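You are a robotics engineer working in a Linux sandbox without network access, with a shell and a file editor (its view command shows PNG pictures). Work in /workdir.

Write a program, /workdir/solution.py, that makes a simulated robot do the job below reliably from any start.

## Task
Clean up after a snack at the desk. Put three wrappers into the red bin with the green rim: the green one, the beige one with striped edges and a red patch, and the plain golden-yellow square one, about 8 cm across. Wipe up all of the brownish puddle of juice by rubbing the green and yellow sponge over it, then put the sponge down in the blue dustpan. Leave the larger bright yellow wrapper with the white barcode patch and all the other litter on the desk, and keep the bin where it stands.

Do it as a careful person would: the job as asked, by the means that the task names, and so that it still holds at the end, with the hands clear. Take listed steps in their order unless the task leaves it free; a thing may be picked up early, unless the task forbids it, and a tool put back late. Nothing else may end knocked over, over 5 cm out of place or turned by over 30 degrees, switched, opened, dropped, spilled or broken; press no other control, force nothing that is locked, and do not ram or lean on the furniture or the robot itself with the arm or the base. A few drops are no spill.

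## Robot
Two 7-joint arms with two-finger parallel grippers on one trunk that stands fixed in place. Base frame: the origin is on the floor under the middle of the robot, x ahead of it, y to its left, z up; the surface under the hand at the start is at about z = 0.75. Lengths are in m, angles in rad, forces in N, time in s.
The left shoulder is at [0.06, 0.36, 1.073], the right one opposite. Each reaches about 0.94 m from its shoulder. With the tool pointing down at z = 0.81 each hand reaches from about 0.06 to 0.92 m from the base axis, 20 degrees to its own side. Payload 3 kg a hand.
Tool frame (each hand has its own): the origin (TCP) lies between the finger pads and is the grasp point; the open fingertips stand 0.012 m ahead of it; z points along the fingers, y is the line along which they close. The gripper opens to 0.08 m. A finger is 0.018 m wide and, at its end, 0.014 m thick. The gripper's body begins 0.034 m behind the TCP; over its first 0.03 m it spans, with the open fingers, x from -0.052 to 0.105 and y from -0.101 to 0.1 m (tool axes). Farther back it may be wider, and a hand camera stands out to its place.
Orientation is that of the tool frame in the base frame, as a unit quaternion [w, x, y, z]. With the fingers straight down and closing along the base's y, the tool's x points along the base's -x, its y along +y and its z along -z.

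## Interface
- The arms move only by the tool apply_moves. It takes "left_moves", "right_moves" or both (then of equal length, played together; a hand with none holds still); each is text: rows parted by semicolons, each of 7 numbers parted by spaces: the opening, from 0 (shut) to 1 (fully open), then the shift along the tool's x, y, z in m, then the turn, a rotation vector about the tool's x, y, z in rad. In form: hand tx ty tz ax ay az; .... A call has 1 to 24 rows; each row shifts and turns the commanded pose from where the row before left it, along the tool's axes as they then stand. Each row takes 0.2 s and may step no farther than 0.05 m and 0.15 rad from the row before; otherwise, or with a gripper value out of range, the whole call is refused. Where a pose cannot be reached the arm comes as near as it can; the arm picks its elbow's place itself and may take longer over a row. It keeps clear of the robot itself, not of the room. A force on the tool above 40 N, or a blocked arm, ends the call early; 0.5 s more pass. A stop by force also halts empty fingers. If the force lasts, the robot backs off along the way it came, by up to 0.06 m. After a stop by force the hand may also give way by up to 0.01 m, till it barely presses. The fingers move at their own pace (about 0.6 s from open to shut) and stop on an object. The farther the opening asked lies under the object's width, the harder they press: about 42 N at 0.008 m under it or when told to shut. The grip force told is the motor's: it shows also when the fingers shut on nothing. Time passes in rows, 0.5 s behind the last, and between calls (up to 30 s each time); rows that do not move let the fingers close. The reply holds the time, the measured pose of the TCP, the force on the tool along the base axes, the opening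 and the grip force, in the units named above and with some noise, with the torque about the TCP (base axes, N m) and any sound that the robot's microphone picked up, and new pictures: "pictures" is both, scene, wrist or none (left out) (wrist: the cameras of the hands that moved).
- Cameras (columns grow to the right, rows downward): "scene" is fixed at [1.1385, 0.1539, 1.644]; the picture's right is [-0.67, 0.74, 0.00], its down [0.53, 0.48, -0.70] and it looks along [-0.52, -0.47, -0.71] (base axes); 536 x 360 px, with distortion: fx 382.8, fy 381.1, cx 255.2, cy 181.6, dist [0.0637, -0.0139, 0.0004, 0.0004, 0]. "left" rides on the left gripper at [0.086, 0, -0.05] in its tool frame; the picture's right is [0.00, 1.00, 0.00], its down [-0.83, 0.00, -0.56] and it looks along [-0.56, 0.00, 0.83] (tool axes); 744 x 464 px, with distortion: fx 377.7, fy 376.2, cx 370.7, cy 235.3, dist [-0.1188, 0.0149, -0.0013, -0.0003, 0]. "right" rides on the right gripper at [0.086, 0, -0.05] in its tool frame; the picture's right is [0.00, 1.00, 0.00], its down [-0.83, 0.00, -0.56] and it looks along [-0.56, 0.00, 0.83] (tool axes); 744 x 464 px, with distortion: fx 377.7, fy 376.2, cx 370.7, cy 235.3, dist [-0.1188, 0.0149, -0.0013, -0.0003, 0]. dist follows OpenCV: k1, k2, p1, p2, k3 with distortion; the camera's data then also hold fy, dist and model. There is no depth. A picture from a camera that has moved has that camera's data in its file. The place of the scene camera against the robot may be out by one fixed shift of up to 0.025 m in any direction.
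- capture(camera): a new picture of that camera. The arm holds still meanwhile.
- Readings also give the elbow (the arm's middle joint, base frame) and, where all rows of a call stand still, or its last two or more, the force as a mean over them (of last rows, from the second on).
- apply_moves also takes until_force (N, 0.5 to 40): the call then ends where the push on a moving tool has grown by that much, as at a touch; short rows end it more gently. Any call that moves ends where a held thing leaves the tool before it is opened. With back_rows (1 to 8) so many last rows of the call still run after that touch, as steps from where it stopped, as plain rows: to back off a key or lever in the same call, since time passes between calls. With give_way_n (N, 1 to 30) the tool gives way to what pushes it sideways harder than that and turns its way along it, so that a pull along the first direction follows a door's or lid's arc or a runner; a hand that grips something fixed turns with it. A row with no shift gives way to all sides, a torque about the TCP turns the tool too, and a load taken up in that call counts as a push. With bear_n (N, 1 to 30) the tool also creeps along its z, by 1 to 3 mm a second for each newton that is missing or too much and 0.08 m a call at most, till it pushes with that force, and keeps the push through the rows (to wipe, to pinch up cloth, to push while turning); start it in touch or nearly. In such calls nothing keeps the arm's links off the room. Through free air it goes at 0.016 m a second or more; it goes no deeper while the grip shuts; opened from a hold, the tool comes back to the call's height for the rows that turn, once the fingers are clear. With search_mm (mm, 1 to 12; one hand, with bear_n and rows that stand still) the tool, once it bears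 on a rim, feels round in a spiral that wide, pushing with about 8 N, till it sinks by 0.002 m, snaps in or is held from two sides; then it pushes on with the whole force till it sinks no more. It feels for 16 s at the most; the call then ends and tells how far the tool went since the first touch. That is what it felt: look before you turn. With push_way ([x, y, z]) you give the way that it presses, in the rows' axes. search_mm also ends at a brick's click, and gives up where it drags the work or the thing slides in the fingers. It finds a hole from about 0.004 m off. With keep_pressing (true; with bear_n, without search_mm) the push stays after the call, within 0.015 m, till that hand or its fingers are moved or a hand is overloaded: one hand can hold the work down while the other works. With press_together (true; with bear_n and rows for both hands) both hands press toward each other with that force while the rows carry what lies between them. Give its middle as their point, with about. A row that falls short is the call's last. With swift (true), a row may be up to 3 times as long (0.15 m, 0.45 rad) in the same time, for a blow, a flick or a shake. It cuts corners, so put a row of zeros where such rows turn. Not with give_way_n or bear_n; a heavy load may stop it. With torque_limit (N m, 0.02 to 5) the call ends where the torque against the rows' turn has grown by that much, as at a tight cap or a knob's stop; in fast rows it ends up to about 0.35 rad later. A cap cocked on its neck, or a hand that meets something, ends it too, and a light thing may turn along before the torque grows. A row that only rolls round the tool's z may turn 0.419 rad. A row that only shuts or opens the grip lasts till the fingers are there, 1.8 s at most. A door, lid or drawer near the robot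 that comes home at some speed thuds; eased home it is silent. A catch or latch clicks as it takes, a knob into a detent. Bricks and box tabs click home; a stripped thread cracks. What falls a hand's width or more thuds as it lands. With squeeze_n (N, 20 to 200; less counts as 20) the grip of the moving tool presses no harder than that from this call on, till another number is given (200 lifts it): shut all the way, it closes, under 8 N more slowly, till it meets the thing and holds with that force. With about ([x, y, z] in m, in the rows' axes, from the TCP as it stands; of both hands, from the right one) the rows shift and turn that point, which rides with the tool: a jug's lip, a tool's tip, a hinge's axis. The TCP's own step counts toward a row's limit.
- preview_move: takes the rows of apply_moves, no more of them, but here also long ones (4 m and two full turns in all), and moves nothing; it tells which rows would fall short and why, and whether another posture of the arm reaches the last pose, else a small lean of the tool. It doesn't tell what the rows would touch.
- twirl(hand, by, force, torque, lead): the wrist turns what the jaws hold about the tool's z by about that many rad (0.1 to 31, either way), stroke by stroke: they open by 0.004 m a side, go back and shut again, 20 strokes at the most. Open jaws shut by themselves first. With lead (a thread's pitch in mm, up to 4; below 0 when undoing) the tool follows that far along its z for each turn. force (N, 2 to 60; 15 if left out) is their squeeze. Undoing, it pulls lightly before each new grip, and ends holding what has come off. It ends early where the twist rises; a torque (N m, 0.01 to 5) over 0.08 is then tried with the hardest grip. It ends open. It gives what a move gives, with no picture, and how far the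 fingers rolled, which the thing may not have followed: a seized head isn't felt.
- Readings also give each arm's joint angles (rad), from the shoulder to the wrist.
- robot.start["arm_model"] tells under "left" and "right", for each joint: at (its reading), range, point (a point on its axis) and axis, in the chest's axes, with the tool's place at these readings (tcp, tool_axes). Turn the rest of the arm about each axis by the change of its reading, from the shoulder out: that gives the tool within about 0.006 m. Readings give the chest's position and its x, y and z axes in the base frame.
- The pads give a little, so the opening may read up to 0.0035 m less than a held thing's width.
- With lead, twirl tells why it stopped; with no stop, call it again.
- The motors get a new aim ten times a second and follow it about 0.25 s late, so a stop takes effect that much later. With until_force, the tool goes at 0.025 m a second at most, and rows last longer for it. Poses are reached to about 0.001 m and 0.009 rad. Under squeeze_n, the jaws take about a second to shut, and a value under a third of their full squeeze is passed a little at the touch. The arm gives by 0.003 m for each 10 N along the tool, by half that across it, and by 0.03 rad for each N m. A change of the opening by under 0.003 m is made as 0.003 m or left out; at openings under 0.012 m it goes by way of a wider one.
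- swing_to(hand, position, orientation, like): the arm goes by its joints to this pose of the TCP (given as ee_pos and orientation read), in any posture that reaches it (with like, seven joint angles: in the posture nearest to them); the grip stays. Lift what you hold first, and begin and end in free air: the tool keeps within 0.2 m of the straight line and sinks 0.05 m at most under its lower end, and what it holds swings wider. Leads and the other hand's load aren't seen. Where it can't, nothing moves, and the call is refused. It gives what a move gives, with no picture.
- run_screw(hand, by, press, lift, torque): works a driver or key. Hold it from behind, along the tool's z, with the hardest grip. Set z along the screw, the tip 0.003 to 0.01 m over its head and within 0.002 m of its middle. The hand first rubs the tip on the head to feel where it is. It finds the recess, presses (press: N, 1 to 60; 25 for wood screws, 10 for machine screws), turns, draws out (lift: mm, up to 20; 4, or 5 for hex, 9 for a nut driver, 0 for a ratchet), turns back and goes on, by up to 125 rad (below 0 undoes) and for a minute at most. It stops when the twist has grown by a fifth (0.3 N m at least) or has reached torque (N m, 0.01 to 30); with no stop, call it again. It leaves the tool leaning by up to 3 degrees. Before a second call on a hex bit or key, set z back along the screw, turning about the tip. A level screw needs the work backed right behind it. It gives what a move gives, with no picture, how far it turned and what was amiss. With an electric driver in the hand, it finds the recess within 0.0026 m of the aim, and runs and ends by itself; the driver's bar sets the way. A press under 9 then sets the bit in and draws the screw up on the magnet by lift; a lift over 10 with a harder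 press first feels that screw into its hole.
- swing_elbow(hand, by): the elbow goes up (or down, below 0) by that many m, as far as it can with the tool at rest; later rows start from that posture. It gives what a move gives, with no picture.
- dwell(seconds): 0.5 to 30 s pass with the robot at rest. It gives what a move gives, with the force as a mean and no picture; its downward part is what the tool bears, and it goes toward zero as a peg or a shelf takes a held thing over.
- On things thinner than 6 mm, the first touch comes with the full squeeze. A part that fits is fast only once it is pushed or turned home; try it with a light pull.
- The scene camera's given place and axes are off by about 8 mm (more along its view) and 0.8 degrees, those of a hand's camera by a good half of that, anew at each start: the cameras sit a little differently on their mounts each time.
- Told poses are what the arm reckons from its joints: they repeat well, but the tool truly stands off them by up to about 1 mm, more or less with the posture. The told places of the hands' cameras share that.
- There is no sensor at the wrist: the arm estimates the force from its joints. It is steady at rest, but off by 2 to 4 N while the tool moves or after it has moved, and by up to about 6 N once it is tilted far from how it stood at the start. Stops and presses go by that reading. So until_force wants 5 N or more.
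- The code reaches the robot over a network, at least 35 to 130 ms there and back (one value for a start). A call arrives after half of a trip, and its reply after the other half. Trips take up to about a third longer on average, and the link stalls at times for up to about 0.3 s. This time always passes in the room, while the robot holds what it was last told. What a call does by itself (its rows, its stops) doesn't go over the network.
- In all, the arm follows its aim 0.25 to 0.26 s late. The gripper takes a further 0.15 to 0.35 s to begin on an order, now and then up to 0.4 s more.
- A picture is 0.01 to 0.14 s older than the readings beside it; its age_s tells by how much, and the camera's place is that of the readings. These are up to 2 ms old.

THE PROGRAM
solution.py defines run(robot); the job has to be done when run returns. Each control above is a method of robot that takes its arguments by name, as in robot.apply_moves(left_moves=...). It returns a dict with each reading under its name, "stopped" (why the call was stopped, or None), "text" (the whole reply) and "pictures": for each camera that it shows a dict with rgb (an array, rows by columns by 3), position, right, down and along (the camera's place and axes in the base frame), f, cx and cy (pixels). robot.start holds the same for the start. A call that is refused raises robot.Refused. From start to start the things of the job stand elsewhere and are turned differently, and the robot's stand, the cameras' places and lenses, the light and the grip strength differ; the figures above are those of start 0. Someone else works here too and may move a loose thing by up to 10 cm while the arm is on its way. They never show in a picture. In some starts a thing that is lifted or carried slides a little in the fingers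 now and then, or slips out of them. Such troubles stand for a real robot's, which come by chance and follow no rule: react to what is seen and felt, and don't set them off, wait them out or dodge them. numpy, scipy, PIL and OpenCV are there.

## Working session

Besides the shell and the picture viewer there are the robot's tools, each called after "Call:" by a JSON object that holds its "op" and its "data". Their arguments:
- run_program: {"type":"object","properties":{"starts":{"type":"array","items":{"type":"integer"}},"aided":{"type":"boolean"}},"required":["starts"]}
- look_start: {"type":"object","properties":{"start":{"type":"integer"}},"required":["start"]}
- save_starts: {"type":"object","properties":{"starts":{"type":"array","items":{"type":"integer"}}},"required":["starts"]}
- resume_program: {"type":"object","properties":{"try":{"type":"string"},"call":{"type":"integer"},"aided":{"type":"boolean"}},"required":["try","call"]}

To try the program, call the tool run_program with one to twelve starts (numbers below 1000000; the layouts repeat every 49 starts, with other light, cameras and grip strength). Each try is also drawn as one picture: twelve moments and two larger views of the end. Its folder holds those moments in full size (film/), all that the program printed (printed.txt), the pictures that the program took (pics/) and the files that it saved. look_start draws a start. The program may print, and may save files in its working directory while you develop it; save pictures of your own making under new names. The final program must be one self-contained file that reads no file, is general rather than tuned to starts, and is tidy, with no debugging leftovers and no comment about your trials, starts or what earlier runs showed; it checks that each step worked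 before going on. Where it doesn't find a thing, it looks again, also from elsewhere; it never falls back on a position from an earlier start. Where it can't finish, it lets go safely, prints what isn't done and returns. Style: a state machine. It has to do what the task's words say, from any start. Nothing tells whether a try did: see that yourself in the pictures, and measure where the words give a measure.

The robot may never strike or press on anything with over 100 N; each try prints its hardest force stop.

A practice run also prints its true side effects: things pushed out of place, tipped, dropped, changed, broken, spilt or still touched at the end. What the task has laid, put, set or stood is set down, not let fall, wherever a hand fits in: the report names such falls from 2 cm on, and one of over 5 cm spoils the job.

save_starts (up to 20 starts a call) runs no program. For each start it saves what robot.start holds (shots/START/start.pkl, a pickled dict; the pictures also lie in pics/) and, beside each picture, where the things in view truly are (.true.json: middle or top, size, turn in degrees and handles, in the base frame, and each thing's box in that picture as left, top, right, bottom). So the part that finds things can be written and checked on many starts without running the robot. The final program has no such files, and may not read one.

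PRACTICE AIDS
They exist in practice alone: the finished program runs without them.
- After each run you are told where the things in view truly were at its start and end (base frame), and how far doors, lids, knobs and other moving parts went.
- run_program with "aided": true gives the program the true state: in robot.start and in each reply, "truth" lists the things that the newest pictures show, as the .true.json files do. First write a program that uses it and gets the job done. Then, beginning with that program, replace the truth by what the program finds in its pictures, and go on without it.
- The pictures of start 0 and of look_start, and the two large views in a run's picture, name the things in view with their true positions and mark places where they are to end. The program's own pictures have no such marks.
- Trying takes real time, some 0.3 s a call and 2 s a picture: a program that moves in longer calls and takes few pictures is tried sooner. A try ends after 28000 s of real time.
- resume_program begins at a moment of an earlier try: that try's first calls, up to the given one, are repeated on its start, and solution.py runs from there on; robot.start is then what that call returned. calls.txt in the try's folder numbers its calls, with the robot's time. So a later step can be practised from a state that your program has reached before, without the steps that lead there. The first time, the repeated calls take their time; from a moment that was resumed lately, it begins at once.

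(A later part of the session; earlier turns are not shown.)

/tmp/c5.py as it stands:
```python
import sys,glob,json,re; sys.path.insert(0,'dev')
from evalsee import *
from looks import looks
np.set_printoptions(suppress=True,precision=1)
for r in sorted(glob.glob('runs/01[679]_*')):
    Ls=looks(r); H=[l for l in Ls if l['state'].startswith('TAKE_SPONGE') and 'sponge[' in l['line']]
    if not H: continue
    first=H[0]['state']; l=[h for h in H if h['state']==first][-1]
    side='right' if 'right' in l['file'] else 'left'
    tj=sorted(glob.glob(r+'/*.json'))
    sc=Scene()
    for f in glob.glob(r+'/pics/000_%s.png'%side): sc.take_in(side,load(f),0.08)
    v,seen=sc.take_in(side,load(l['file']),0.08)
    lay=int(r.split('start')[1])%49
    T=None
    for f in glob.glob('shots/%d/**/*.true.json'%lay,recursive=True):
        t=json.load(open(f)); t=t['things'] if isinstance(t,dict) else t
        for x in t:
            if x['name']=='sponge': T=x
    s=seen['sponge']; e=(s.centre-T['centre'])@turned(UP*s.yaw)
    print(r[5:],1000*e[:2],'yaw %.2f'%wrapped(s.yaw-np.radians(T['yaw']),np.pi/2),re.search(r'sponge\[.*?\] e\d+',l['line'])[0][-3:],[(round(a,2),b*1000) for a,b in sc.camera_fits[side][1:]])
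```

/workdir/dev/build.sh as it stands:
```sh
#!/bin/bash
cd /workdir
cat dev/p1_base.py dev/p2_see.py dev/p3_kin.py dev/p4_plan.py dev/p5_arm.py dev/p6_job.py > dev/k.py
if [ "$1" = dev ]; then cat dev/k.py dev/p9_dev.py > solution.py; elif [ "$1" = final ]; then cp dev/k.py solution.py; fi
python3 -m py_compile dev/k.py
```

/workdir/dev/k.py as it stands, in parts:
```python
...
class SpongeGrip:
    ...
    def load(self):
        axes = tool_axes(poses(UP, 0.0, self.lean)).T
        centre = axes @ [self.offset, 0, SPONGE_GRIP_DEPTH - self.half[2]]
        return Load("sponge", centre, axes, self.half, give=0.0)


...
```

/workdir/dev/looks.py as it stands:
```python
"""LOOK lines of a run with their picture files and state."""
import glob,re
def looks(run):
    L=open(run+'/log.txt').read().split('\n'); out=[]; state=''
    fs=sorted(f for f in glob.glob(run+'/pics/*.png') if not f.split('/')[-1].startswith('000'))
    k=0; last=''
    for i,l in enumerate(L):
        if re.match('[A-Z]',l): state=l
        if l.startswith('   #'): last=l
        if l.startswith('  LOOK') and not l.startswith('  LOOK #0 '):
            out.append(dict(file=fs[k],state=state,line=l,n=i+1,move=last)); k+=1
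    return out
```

View /workdir/view/a.png

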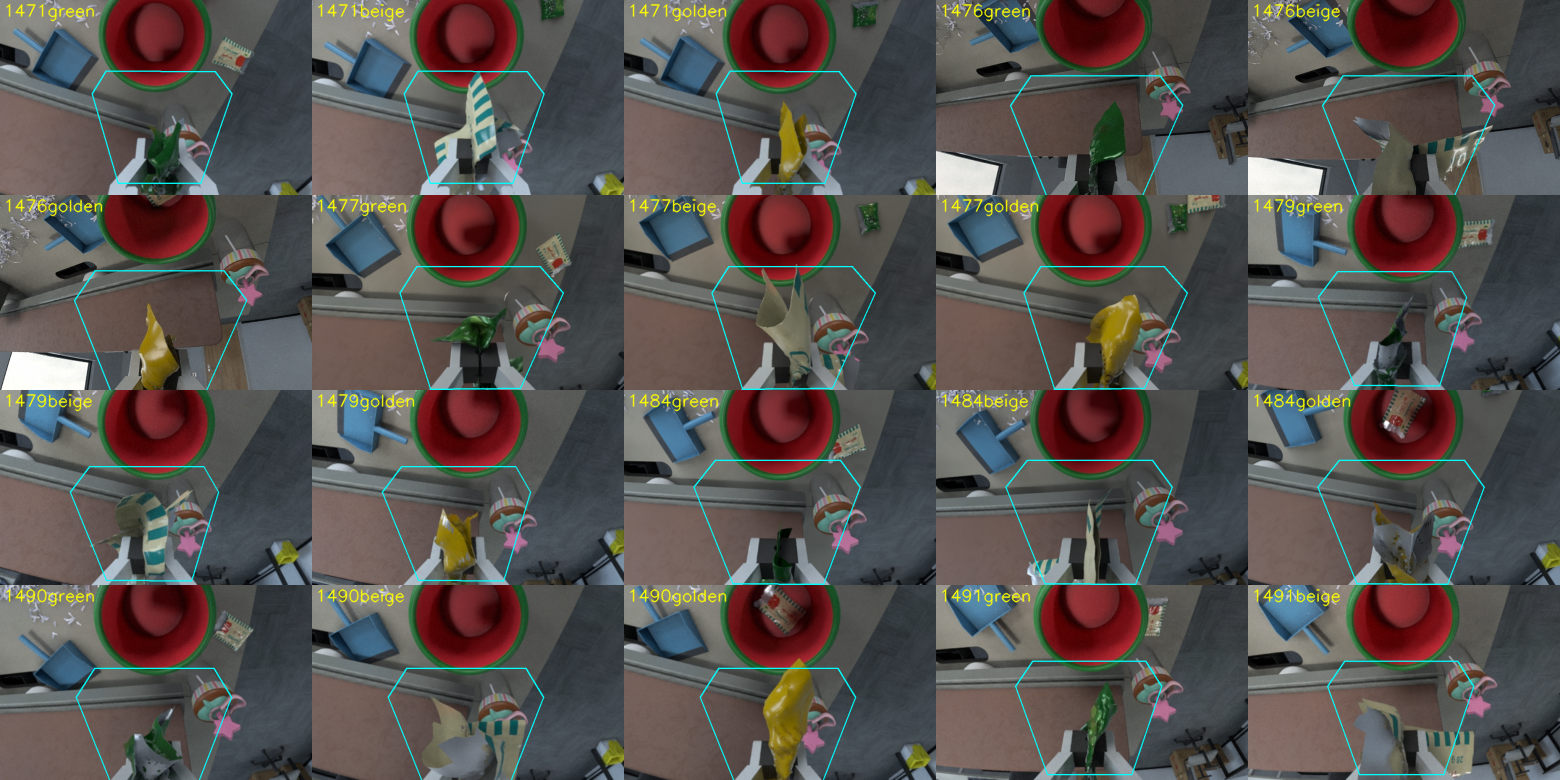

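```bash
cd /workdir; python3 - <<'E'
import json,glob
f=glob.glob('shots/0/**/*.true.json',recursive=True)[0]; t=json.load(open(f)); t=t['things'] if isinstance(t,dict) else t
print([x for x in t if x['name']=='sponge'])
E
sed -i "s/T\['yaw'\]/T.get('yaw',T.get('turn',0))/" /tmp/c5.py; python3 /tmp/c5.py
```

```text
[{'name': 'sponge', 'centre': [0.555, -0.18, 0.766], 'corners': [[0.605, -0.16, 0.753], [0.517, -0.141, 0.767], [0.505, -0.2, 0.753], [0.593, -0.219, 0.753]], 'top_z': 0.782, 'box': [292, 212, 331, 246]}]
016_start0 [ 1.8 -1.2] yaw -0.21  e4 [(np.float64(0.61), array([ 0.4, -3. , -7.2])), (np.float64(0.5), array([ 0.4, -3. , -7.2]))]
017_start1000 [-1.7  0.4] yaw 0.31  e2 [(np.float64(0.67), array([ 2.3,  0. , -3. ])), (np.float64(0.56), array([ 2.3, -0.4, -3. ]))]
017_start1001 [-0.2  0.4] yaw 0.32  e1 [(np.float64(0.57), array([ 0.4, -4.5,  8.3])), (np.float64(0.53), array([ 0.4, -4.5,  8.3]))]
017_start1008 [-1.4  0.6] yaw -0.09  e3 [(np.float64(0.6), array([-1.1,  1.1, -5.4])), (np.float64(0.61), array([-1.1,  1.1, -6.1]))]
017_start986 [-0.5  1.9] yaw 0.27  e1 [(np.float64(0.65), array([ 1.9,  1.9, -1.3])), (np.float64(0.5), array([ 1.9,  1.9, -1.1]))]
017_start988 [-2.3 -0.7] yaw 0.27  e4 [(np.float64(0.65), array([-3.8,  0.4,  0. ])), (np.float64(0.6), array([-3.8,  0.4, -0.6]))]
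017_start989 [-3.7  0.7] yaw -0.20  e4 [(np.float64(0.63), array([-1.1, -1.1,  6.1])), (np.float64(0.54), array([-1.1, -1.1,  6.1]))]
019_start1471 [1.8 1.1] yaw 0.30  e4 [(np.float64(0.54), array([-3.4,  3.7, -6.6])), (np.float64(0.27), array([-2.6,  4.1, -6.6]))]
019_start1476 [-4.4  1. ] yaw 0.28  e6 [(np.float64(0.6), array([-2.6,  0.4, -4.8])), (np.float64(0.37), array([-3. ,  0. , -5.4]))]
019_start1477 [-0.2 -1.3] yaw 0.29  e6 [(np.float64(0.55), array([-6.4,  1.5,  5.4])), (np.float64(0.5), array([-6.4,  1.1,  5.4]))]
019_start1479 [-1.9 -0.9] yaw -0.20  e6 [(np.float64(0.59), array([ 5.6, -0.4, -1.8])), (np.float64(0.47), array([ 5.6, -0.4, -1.8]))]
019_start1484 [0.7 1.4] yaw 0.24  e5 [(np.float64(0.59), array([1.1, 1.9, 6.6])), (np.float64(0.22), array([-12. ,  -8.6, -14.4]))]
019_start1490 [-1.5  0.5] yaw 0.31  e3 [(np.float64(0.59), array([ 0.8, -4.9,  1.8])), (np.float64(0.5), array([ 0.8, -4.9,  1.8]))]
019_start1491 [-1.3 -0.1] yaw 0.31  e2 [(np.float64(0.57), array([ 1.5,  0. , -3. ])), (np.float64(0.56), array([ 1.5,  0.4, -3. ]))]
019_start1492 [-1.9 -1.5] yaw 0.66  e4 [(np.float64(0.6), array([-0.4,  0.4,  4.8])), (np.float64(0.57), array([-0.4,  0. ,  4.8]))]
019_start1497 [-5.1  0.4] yaw 0.51  e9 [(np.float64(0.5), array([ 3. ,  4.9, -1.8])), (np.float64(0.54), array([ 3. ,  4.9, -1.8]))]
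019_start1498 [-2.   0.1] yaw -0.09  e5 [(np.float64(0.62), array([-0.4,  1.5,  3.5])), (np.float64(0.63), array([-0.4,  1.5,  3.5]))]
019_start1512 [ 0.9 -1.2] yaw -0.32  e6 [(np.float64(0.56), array([ 0.4,  0.4, 10.2])), (np.float64(0.36), array([ 0.4,  0.4, 10.2]))]
019_start1515 [-0.8  0. ] yaw 0.28  e5 [(np.float64(0.63), array([-4.5, -1.5,  0.6])), (np.float64(0.56), array([-4.5, -1.5,  0. ]))]
```

```bash
cd /workdir; for r in runs/01[679]_*; do echo -n "${r:5} "; awk '/squeeze_n.: 200/{f=1} f&&/^   #/{match($0,/w0\.[0-9]+ g[0-9]+/); printf "%s ", substr($0,RSTART+3,RLENGTH-3); n++} n>=16{exit}' $r/log.txt; echo; done; grep -n -A14 "squeeze_n.: 200" runs/019_start1479/log.txt | sed 's/ q \[[^]]*\]//' | cut -c1-170 | head -24
```

```text
016_start0 0455 g6 0452 g5 0452 g5 0455 g6 0455 g6 0455 g6 0455 g6 0455 g6 0455 g6 0452 g6 0452 g6 0452 g6 0452 g5 0455 g6 0745 g0 0745 g0 
017_start1000 0451 g6 0451 g5 0451 g5 0454 g6 0454 g5 0454 g6 0454 g6 0454 g6 0451 g5 0451 g6 0451 g6 0451 g5 0451 g5 0451 g6 0743 g0 0743 g0 
017_start1001 0456 g6 0456 g5 0456 g5 0460 g6 0456 g6 0460 g6 0460 g5 0460 g6 0456 g6 0456 g6 0456 g6 0456 g5 0456 g5 0460 g6 0737 g0 0737 g0 
017_start1008 0455 g5 0451 g5 0451 g5 0455 g5 0455 g6 0455 g6 0455 g6 0455 g6 0451 g4 0451 g5 0451 g6 0451 g5 0451 g5 0455 g6 0745 g0 0745 g0 
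017_start986 0458 g5 0458 g5 0458 g5 0458 g6 0458 g6 0451 g6 0451 g6 0451 g6 0448 g5 0448 g5 0448 g6 0448 g5 0448 g6 0448 g6 0739 g0 0739 g0 
017_start988 0454 g6 0453 g5 0453 g5 0456 g6 0454 g6 0456 g7 0454 g6 0456 g6 0454 g5 0454 g6 0454 g5 0454 g5 0454 g6 0454 g6 0735 g0 0735 g0 
017_start989 0452 g6 0452 g5 0452 g5 0452 g6 0460 g8 0456 g6 0448 g3 0445 g6 0445 g6 0445 g6 0445 g6 0445 g6 0445 g6 0445 g6 0445 g6 0448 g7 
019_start1471 0337 g9 0337 g8 0337 g8 0340 g10 0340 g9 0340 g9 0340 g9 0340 g10 0337 g8 0337 g9 0337 g8 0337 g8 0337 g8 0337 g8 0337 g8 0337 g9 
019_start1476 0339 g8 0339 g8 0339 g7 0343 g8 0343 g9 0343 g9 0343 g9 0343 g9 0339 g7 0339 g7 0339 g8 0339 g8 0339 g7 0339 g8 0741 g0 0741 g0 
019_start1477 0344 g9 0344 g8 0344 g8 0348 g9 0348 g9 0348 g10 0344 g9 0348 g9 0344 g8 0344 g8 0344 g8 0344 g8 0344 g8 0344 g8 0344 g8 0736 g0 
019_start1479 0343 g6 0335 g7 0352 g4 0325 g5 0325 g5 0318 g2 0320 g2 0318 g2 0320 g2 0318 g2 0318 g2 0318 g2 0318 g1 0800 g0 0800 g0 0800 g0 
019_start1484 0345 g9 0527 g4 0343 g9 0345 g10 0345 g10 0345 g9 0345 g9 0345 g9 0343 g9 0340 g8 0340 g8 0343 g8 0343 g8 0343 g8 0345 g8 0743 g0 
019_start1490 0348 g9 0345 g8 0345 g8 0350 g9 0350 g9 0350 g10 0350 g9 0350 g9 0345 g8 0345 g8 0345 g8 0345 g8 0345 g8 0345 g8 0345 g8 0737 g0 
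019_start1491 0350 g9 0348 g8 0347 g8 0350 g9 0350 g9 0350 g9 0350 g8 0350 g9 0348 g8 0347 g8 0347 g8 0347 g8 0347 g8 0348 g8 0740 g0 0740 g0 
019_start1492 0343 g8 0340 g8 0340 g8 0343 g9 0343 g9 0343 g9 0343 g9 0343 g9 0340 g8 0340 g8 0340 g8 0340 g8 0340 g8 0340 g8 0343 g9 0745 g0 
019_start1497 0340 g8 0336 g8 0336 g8 0340 g9 0340 g10 0340 g10 0340 g9 0340 g10 0336 g8 0336 g8 0336 g8 0336 g8 0336 g9 0336 g8 0336 g8 0336 g8 
019_start1498 0346 g9 0342 g8 0342 g8 0346 g9 0346 g10 0346 g9 0346 g9 0346 g8 0342 g8 0342 g8 0342 g8 0342 g8 0342 g8 0342 g8 0342 g9 0745 g0 
019_start1512 0346 g8 0471 g4 0346 g7 0342 g9 0338 g9 0338 g9 0338 g9 0338 g10 0334 g8 0334 g8 0334 g7 0334 g7 0334 g8 0334 g7 0334 g8 0338 g8 
019_start1515 0333 g9 0347 g9 0346 g8 0346 g8 0346 g8 0349 g10 0347 g9 0349 g9 0347 g9 0347 g9 0346 g8 0346 g8 0346 g8 0346 g8 0346 g9 0346 g8 
394:   #214 t435.2 r n2 [0.618 -0.199 0.776 1.633 0.093 -0.470] F [-2 -1 3] w0.0343 g6 clr -0/66/68 {'squeeze_n': 200} stopped in row 2: the held thing left the tool
395:   #215 t436.2 r n2 [0.618 -0.199 0.775 1.633 0.093 -0.470] F [-2 -2 3] w0.0335 g7 clr -0/66/68 {'squeeze_n': 200} 
396-   #216 t437.6 r n2 [0.618 -0.200 0.800 1.633 0.095 -0.469] F [-1 -2 -2] w0.0352 g4 clr 6/72/73  stopped in row 2: the held thing left the tool
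397-WIPE puddle t438
398-  plan_wipe r cost 0.6 [0.464 -0.225 0.776 1.406 -0.078 -0.467] {} 0.4s
399-   #217 t440.1 r n8 [0.464 -0.225 0.801 1.408 -0.077 -0.471] F [1 0 -1] w0.0325 g5 clr 66/99/99  
400-   #218 t442.5 r n9 [0.465 -0.224 0.776 1.403 -0.078 -0.465] F [-1 -1 9] w0.0325 g5 clr 41/99/99 {'until_force': 12} 
401-   #219 t447.9 r n24 [0.468 -0.207 0.772 1.402 -0.074 -0.469] F [2 -2 4] w0.0318 g2 clr 38/99/99  
402-   #220 t453.3 r n24 [0.466 -0.208 0.773 1.409 -0.085 -0.464] F [-3 -2 5] w0.0320 g2 clr 39/99/99  
403-   #221 t458.7 r n24 [0.469 -0.207 0.774 1.408 -0.074 -0.468] F [1 -1 5] w0.0318 g2 clr 40/99/99  
404-   #222 t464.1 r n24 [0.466 -0.207 0.773 1.408 -0.080 -0.470] F [-4 -3 6] w0.0320 g2 clr 39/99/99  
405-   #223 t465.0 r n2 [0.466 -0.207 0.797 1.408 -0.077 -0.471] F [0 -1 -1] w0.0318 g2 clr 62/99/99  
406-CHECK_PUDDLE puddle t465
407-  plan_look r cost 0.1 [0.526 -0.201 0.871 0.436 -0.209 -0.092] {'ahead': -0.228, 'aside': 0.005, 'further': 0.994} 0.3s
408-   #224 t468.1 r n11 [0.526 -0.202 0.871 0.436 -0.209 -0.094] F [-1 -1 -1] w0.0318 g2 clr 54/99/99  
409-  LOOK #225 right eye [0.46 -0.23 0.94] | 
--
441:   #240 t500.5 r n2 [0.418 -0.240 0.806 0.384 0.001 -0.004] F [0 -1 1] w0.0180 g8 clr -6/99/99 {'squeeze_n': 200} 
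442-   #241 t501.5 r n2 [0.417 -0.241 0.831 0.384 0.001 -0.004] F [0 -1 -2] w0.0180 g8 clr 99/99/99  
443-WIPE puddle t502
444-  plan_wipe r cost 0.4 [0.420 -0.224 0.806 0.384 0.001 0.000] {} 0.3s
445-   #242 t502.8 r n1 [0.420 -0.224 0.831 0.384 -0.005 0.005] F [0 -1 0] w0.0180 g8 clr 99/99/99  
446-   #243 t505.6 r n11 [0.420 -0.224 0.801 0.384 0.006 0.003] F [-1 1 3] w0.0180 g8 clr 78/99/99 {'until_force': 12} 
447-   #244 t511.0 r n24 [0.436 -0.217 0.801 0.387 -0.001 -0.006] F [-2 -2 4] w0.0180 g8 clr 77/99/99  
```

```bash
cd /workdir; sed 's/ q \[[^]]*\]//' runs/019_start1476/log.txt | cut -c1-190 | head -48; python3 - <<'E'
import json,glob,numpy as np
B=[]
for l in range(49):
    T={}
    for f in glob.glob('shots/%d/**/*.true.json'%l,recursive=True):
        t=json.load(open(f)); t=t['things'] if isinstance(t,dict) else t
        for x in t: T[x['name']]=x
    B.append([T[n]['centre'][:2] if n in T else [np.nan]*2 for n in ('red bin','desk dustpan','sponge','pea snack wrapper','cake wrapper','toffee wrapper')])
B=np.array(B); print(np.nanmin(B,0),np.nanmax(B,0))
E
```

```text
START None t0
  LOOK #0 right eye [0.45 -0.16 1.23] | rail[1.141 -0.159], dustpan[0.946 -0.209] e13, sponge[0.723 0.127] e3, green[0.751 0.292] e10, large[0.666 -0.086], golden[0.624 0.321] e8, beige[0.89
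  LOOK #0 left eye [0.48 0.40 1.30] | tumbler[1.169 0.226] part, sponge[0.724 0.126] e2, green[0.754 0.298] e4, large[0.669 -0.082], golden[0.626 0.326] e10, beige[0.925 0.265] e17, puddle[0
   #1 t2.7 l n6 [0.379 0.432 1.200 -0.000 0.004 0.000] F [-1 -2 1] w0.0800 g0 clr 99/99/99  
SURVEY None t3
  plan_look r cost 0.1 [0.456 -0.145 1.111 0.378 -0.462 -0.192] {'ahead': -0.5, 'aside': -0.008, 'further': 0.996} 0.3s
   #2 t4.9 r n7 [0.456 -0.145 1.111 0.380 -0.461 -0.191] F [1 -1 2] w0.0800 g0 clr 99/99/99  
  LOOK #3 right eye [0.41 -0.16 1.20] | large[0.661 -0.088] e10, puddle[0.600 0.049] part
  plan_look r cost 0.3 [0.676 -0.041 1.097 0.389 -0.232 -0.065] {'ahead': -0.24, 'aside': 0.028, 'further': 0.987} 0.3s
   #4 t7.4 r n7 [0.676 -0.041 1.098 0.387 -0.234 -0.068] F [1 -0 1] w0.0800 g0 clr 99/99/99  
  LOOK #5 right eye [0.61 -0.07 1.17] | sponge[0.722 0.128] e5, large[0.667 -0.081] e12, golden[0.624 0.322] e8, beige[0.922 0.236] e17 part, puddle[0.601 0.071]
  plan_look r cost 0.2 [0.705 -0.537 1.101 -0.140 -0.345 0.029] {'ahead': -0.345, 'aside': -0.02, 'further': 0.98} 0.3s
   #6 t12.5 r n15 [0.706 -0.536 1.099 -0.140 -0.342 0.032] F [1 0 -0] w0.0800 g0 clr 99/99/99  
  LOOK #7 right eye [0.64 -0.53 1.18] | 
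  plan_look r cost 0.7 [0.587 0.156 1.090 0.563 -0.098 0.007] {'ahead': -0.079, 'aside': 0.058, 'further': 1.017} 0.3s
   #8 t17.8 r n21 [0.587 0.155 1.091 0.562 -0.097 0.003] F [-1 -1 -1] w0.0800 g0 clr 99/99/99  
  LOOK #9 right eye [0.52 0.11 1.15] | sponge[0.720 0.130] e7, green[0.750 0.295] e9, large[0.666 -0.076] e17, golden[0.623 0.323] e9, beige[0.906 0.261] e14, puddle[0.599 0.076]
  plan_look r cost 0.1 [0.408 -0.499 1.115 -0.264 -0.485 0.122] {'ahead': -0.5, 'aside': -0.009, 'further': 1.004} 0.2s
   #10 t23.1 r n20 [0.409 -0.499 1.113 -0.263 -0.485 0.127] F [-1 -2 -0] w0.0800 g0 clr 99/99/99  
  LOOK #11 right eye [0.36 -0.48 1.20] | large[0.662 -0.091] e8 part
  plan_look r cost 0.2 [0.355 0.156 1.113 0.956 -0.291 -0.407] {'ahead': -0.5, 'aside': 0.003, 'further': 1.0} 0.2s
   #12 t28.7 r n19 [0.354 0.154 1.111 0.960 -0.292 -0.412] F [0 -1 0] w0.0800 g0 clr 99/99/99  
  LOOK #13 right eye [0.33 0.11 1.20] | large[0.656 -0.082] e18, puddle[0.588 0.068] part
!! TROUBLE survey Trouble('the bin is nowhere to be seen')
RECOVER None t29
   #14 t30.7 r n2 [0.354 0.154 1.111 0.960 -0.292 -0.412] F [0 -1 0] w0.0800 g0 clr 99/99/99  
   #15 t31.5 r n1 [0.354 0.155 1.125 0.960 -0.291 -0.409] F [0 0 -0] w0.0800 g0 clr 99/99/99  
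SURVEY None t32
  plan_look r cost 0.0 [0.455 -0.144 1.110 0.970 -0.284 -0.412] {'ahead': -0.5, 'aside': 0.002, 'further': 0.993} 0.2s
   #16 t34.3 r n10 [0.455 -0.144 1.109 0.964 -0.290 -0.414] F [-0 1 2] w0.0800 g0 clr 99/99/99  
  LOOK #17 right eye [0.43 -0.19 1.20] | puddle[0.592 0.063]
  plan_look r cost 0.2 [0.684 -0.034 1.109 1.102 -0.030 -0.339] {'ahead': -0.316, 'aside': -0.127, 'further': 1.008} 0.3s
   #18 t37.8 r n8 [0.683 -0.033 1.111 1.105 -0.025 -0.334] F [-2 -1 -1] w0.0800 g0 clr 99/99/99  
  LOOK #19 right eye [0.65 -0.09 1.18] | dustpan[0.943 -0.209] e16, sponge[0.719 0.123] e5, green[0.749 0.288] e14, large[0.664 -0.086] e10, beige[0.900 0.247] e16, puddle[0.599 0.066]
  plan_look r cost 0.2 [0.733 -0.525 1.099 0.616 -0.339 -0.350] {'ahead': -0.479, 'aside': -0.09, 'further': 0.971} 0.3s
   #20 t42.8 r n15 [0.734 -0.524 1.099 0.618 -0.341 -0.353] F [1 0 2] w0.0800 g0 clr 99/99/99  
  LOOK #21 right eye [0.69 -0.55 1.18] | 
  plan_look r cost 0.6 [0.613 0.143 1.102 1.391 0.162 -0.192] {'ahead': -0.16, 'aside': -0.193, 'further': 1.033} 0.3s
   #22 t47.9 r n20 [0.612 0.143 1.102 1.387 0.166 -0.193] F [0 1 -1] w0.0800 g0 clr 99/99/99  
  LOOK #23 right eye [0.59 0.07 1.16] | bin[0.918 0.050] e12 part, sponge[0.720 0.124] e4, green[0.748 0.290] e14, golden[0.622 0.317] e10, beige[0.902 0.250] e14, puddle[0.599 0.070]
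   #24 t52.5 r n18 [0.382 -0.434 1.200 0.006 0.002 0.000] F [-2 1 -2] w0.0800 g0 clr 99/99/99  
  plan_look l cost 0.1 [0.769 0.104 1.243 0.051 0.295 -0.059] {'ahead': 0.291, 'aside': -0.073, 'further': 0.999} 0.3s
   #25 t56.3 l n15 [0.770 0.104 1.242 0.049 0.288 -0.055] F [0 0 1] w0.0800 g0 clr 99/99/99  
  LOOK #26 left eye [0.67 0.10 1.27] | bin[0.928 0.053] e4, tumbler[1.193 0.227], dustpan[0.952 -0.213] e5, rail[1.158 -0.045], beige[0.914 0.259] e8
  plan_look l cost 1.0 [0.837 0.108 1.129 1.131 0.151 -0.619] {'ahead': -0.496, 'aside': -0.4, 'further': 1.017} 0.3s
   #27 t60.3 l n13 [0.837 0.108 1.129 1.135 0.156 -0.623] F [-0 -2 1] w0.0800 g0 clr 99/99/99  
  LOOK #28 left eye [0.79 0.07 1.21] | bin[0.927 0.050] e3, dustpan[0.950 -0.220] e5 part, sponge[0.716 0.125] e8, large[0.660 -0.084] e13 part, beige[0.928 0.256] e13 part, puddle[0.592 0.0
PINCH_WRAPPER green wrapper t60
[[ 0.652 -0.342]
 [ 0.686 -0.633]
 [ 0.414 -0.27 ]
 [ 0.434 -0.084]
 [ 0.656 -0.096]
 [ 0.245 -0.151]] [[ 0.93   0.05 ]
 [ 0.956 -0.268]
 [ 0.724  0.124]
 [ 0.757  0.3  ]
 [ 0.916  0.251]
 [ 0.632  0.319]]
```

```bash
cd /workdir; grep -h "plan_drop" runs/01[679]*/log.txt | cut -c1-150 | awk 'NR%2==0' | head -20; python3 dev/offline.py 2>&1 | tail -3; cat dev/offline.py
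```

```text
  plan_drop r cost 0.1 [0.764 -0.289 0.935 0.585 0.008 0.012] {'ahead': 0.013, 'aside': 0.006, 'x': -0.002, 'y': -0.0, 'z': -0.039} 0.4s
  plan_drop r cost 0.2 [0.743 -0.281 0.937 -0.370 -0.012 -0.007] {'ahead': -0.009, 'aside': -0.011, 'x': -0.0, 'y': 0.003, 'z': -0.038} 0.4s
  plan_drop r cost 0.1 [0.745 -0.281 0.935 1.672 0.006 -0.001] {'ahead': -0.002, 'aside': -0.006, 'x': 0.001, 'y': 0.002, 'z': -0.039} 0.4s
  plan_drop r cost 0.3 [0.821 -0.260 0.942 -0.283 0.111 -0.027] {'ahead': 0.114, 'aside': 0.005, 'x': 0.0, 'y': -0.003, 'z': -0.039} 0.4s
  plan_drop r cost 0.2 [0.830 -0.260 0.938 0.793 0.046 0.008] {'ahead': 0.039, 'aside': -0.027, 'x': -0.003, 'y': 0.001, 'z': -0.036} 0.4s
  plan_drop r cost 0.2 [0.832 -0.264 0.936 -0.399 0.020 0.006] {'ahead': 0.016, 'aside': 0.013, 'x': -0.002, 'y': -0.002, 'z': -0.037} 0.3s
  plan_drop r cost 0.2 [0.779 -0.232 0.937 0.086 -0.067 -0.008] {'ahead': -0.068, 'aside': -0.002, 'x': -0.001, 'y': 0.003, 'z': -0.037} 0.4s
  plan_drop l cost 2.5 [0.911 0.057 0.966 -3.353 0.565 -0.285] {'ahead': -0.612, 'aside': 0.16, 'x': -0.004, 'y': 0.002, 'z': -0.003} 0.4s
  plan_drop l cost 2.8 [0.914 0.056 0.980 -0.014 0.601 -0.301] {'ahead': 0.606, 'aside': -0.292, 'x': -0.004, 'y': 0.002, 'z': 0.01} 0.4s
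  plan_drop r cost 0.1 [0.674 -0.249 0.936 0.269 0.039 0.019] {'ahead': 0.043, 'aside': 0.008, 'x': -0.001, 'y': 0.002, 'z': -0.038} 0.3s
  plan_drop r cost 0.2 [0.773 -0.251 0.939 0.378 -0.014 -0.016] {'ahead': -0.019, 'aside': -0.01, 'x': -0.0, 'y': -0.0, 'z': -0.035} 0.4s
  plan_drop r cost 0.2 [0.776 -0.254 0.935 0.312 -0.002 0.018] {'ahead': 0.004, 'aside': 0.018, 'x': -0.001, 'y': -0.003, 'z': -0.039} 0.4s
  plan_drop l cost 1.9 [0.903 0.062 0.963 -0.331 0.548 -0.227] {'ahead': 0.592, 'aside': -0.037, 'x': -0.006, 'y': 0.004, 'z': -0.008} 0.3s
  plan_drop r cost 0.1 [0.739 -0.302 0.936 -0.070 0.044 -0.010] {'ahead': 0.045, 'aside': -0.007, 'x': 0.0, 'y': -0.001, 'z': -0.039} 0.4s
  plan_drop r cost 0.3 [0.811 -0.265 0.942 -0.069 -0.003 0.029] {'ahead': -0.005, 'aside': 0.029, 'x': -0.003, 'y': -0.0, 'z': -0.04} 0.4s
  plan_drop r cost 0.3 [0.776 -0.234 0.940 -0.277 -0.026 0.020] {'ahead': -0.03, 'aside': 0.012, 'x': 0.001, 'y': 0.002, 'z': -0.04} 0.4s
  plan_drop r cost 0.2 [0.677 -0.244 0.938 1.314 -0.000 -0.057] {'ahead': -0.055, 'aside': -0.014, 'x': -0.003, 'y': 0.002, 'z': -0.036} 0.4s
    if 'w' in sys.argv[1]:
              ~~~~~~~~^^^
IndexError: list index out of range
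import sys,os,time,pickle; sys.path.insert(0,'dev'); os.system('dev/build.sh')
from k import *; import layouts
L=layouts.table()
class R: start=pickle.load(open('shots/0/start.pkl','rb'))
class FakeArm(Arm):
    pose=None
def rect(c,yaw,h):
    d=(CHART-np.array(c[:2]))@turned(UP*yaw)[:2,:2]; return (np.abs(d)<h).all(-1)
def wafer(k):
    import cam
    sc=Scene(); sc.take_in('right',cam.load(f'shots/{k}/pics/000_right.png'),0.08)
    if k==6: return np.array([0.67,-0.093])
    c=sc.things['large wrapper'].centre if 'large wrapper' in sc.things else np.array([0.42,-0.393])
    return np.array([min((0.42,0.47,0.52),key=lambda v:abs(v-c[0])),min((-0.393,-0.443),key=lambda v:abs(v-c[1]))])
if not os.path.exists('dev/wafer.pkl'): pickle.dump({k:wafer(k) for k in range(49)},open('dev/wafer.pkl','wb'))
W=pickle.load(open('dev/wafer.pkl','rb'))
def scene_of(k):
    T=L[k]; sc=Scene(); w=W[k]; t=sc.things
    t['bin']=Sighting(at_height(T['red bin']['centre'],BIN_TOP),0)
    t['tumbler']=Sighting(at_height(w+[0.508,0.309],CAP_HEIGHT),0)
    t['rail']=Sighting(at_height(w+[0.487,0],RAIL_TOP),0)
    y=np.radians(T['desk dustpan']['yaw']); t['dustpan']=Sighting(at_height(T['desk dustpan']['centre'],DESK)-0.05*heading(y),0,yaw=y)
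    co=np.array(T['sponge']['corners']); d=max([co[1]-co[0],co[2]-co[1]],key=lambda v:np.linalg.norm(v[:2]))
    t['sponge']=Sighting(np.array(T['sponge']['centre']),0,yaw=bearing(d),half=SPONGE_HALF,mask=rect(T['sponge']['centre'],bearing(d),[0.046,0.031]))
    for n,m,h in (('green wrapper','pea snack wrapper',(0.036,0.03)),('beige wrapper','cake wrapper',(0.058,0.038)),('golden wrapper','toffee wrapper',(0.031,0.037))):
        t[n]=Sighting(at_height(T[m]['centre'],DESK),0,mask=rect(T[m]['centre'],np.radians(T[m]['yaw']),h))
    t['large wrapper']=Sighting(at_height(w,DESK),0,mask=rect(w,-0.6,(0.07,0.04)))
    p=w+[-0.074,0.158]; t['puddle']=Sighting(at_height(p,DESK),0,mask=(((CHART-p)/[0.034,0.044])**2).sum(-1)<1)
    sc.bare=(CHART[...,1]<w[1]+0.448)&(CHART[...,1]>w[1]+0.08)&(CHART[...,0]>w[0]-0.2)&(CHART[...,0]<w[0]+0.25)
    return sc
def clr(arm,plan,sc,op=0.08,but=None):
    pts=obstacles(sc,but); P,s=arm.kinematics.solve(plan.pose[None])
    return '%.0f/%.0f'%(1000*min(.099,hand_clearance(plan.pose[None],op,pts)[0]),1000*min(.099,link_clearance(P,pts)[0]))
def fmt(plan): return '%.1f('%plan.cost+' '.join('%s%.0f'%(k[:2],v*(1000 if k in 'x y z ahead aside offset'.split() and abs(v)<0.051 else 100)) for k,v in plan.values.items())+')'
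if __name__=='__main__':
  for k in [int(a) for a in sys.argv[2:]] or range(49):
    sc=scene_of(k); arms=[FakeArm(R,'right'),FakeArm(R,'left')]
    for a in arms: a.pose=a.rest
    t=time.time(); out='%2d'%k
    if 'w' in sys.argv[1]:
      for a in arms:
        p=plan_pinch(a,sc,sc.things['beige wrapper']); out+=' %s %s %s'%(a.side[0],fmt(p),clr(a,p,sc))
        if a.side=='left' or k==6: p=plan_drop(a,sc,np.array([0,0,0.02])); out+=' drop %.1f'%p.cost
        if p.cost<3 and a.side=='right': break
    if 's' in sys.argv[1]:
        a=arms[0]; S=[plan_stow(a,sc,SPONGE_HALF,l,GRIP_OFFSETS) for l in GRIP_LEANS]; out+=' stows '+' '.join('%.0f'%min(99,p.cost) for p in S)
        g=plan_sponge_grip(a,sc,sc.things['sponge'],S); out+=' grip %s sk%.0f %s'%(fmt(g),100*wrapped(g.pose[3]-sc.things['sponge'].yaw,np.pi),clr(a,g,sc,but='sponge'))
        p=plan_stow(a,sc,SPONGE_HALF,g.values['lean'],[g.values['offset']]*2); out+=' then %s %s'%(fmt(p),clr(a,p,sc,0.074,'sponge'))
    print(out,'%.1fs'%(time.time()-t),flush=True)
```

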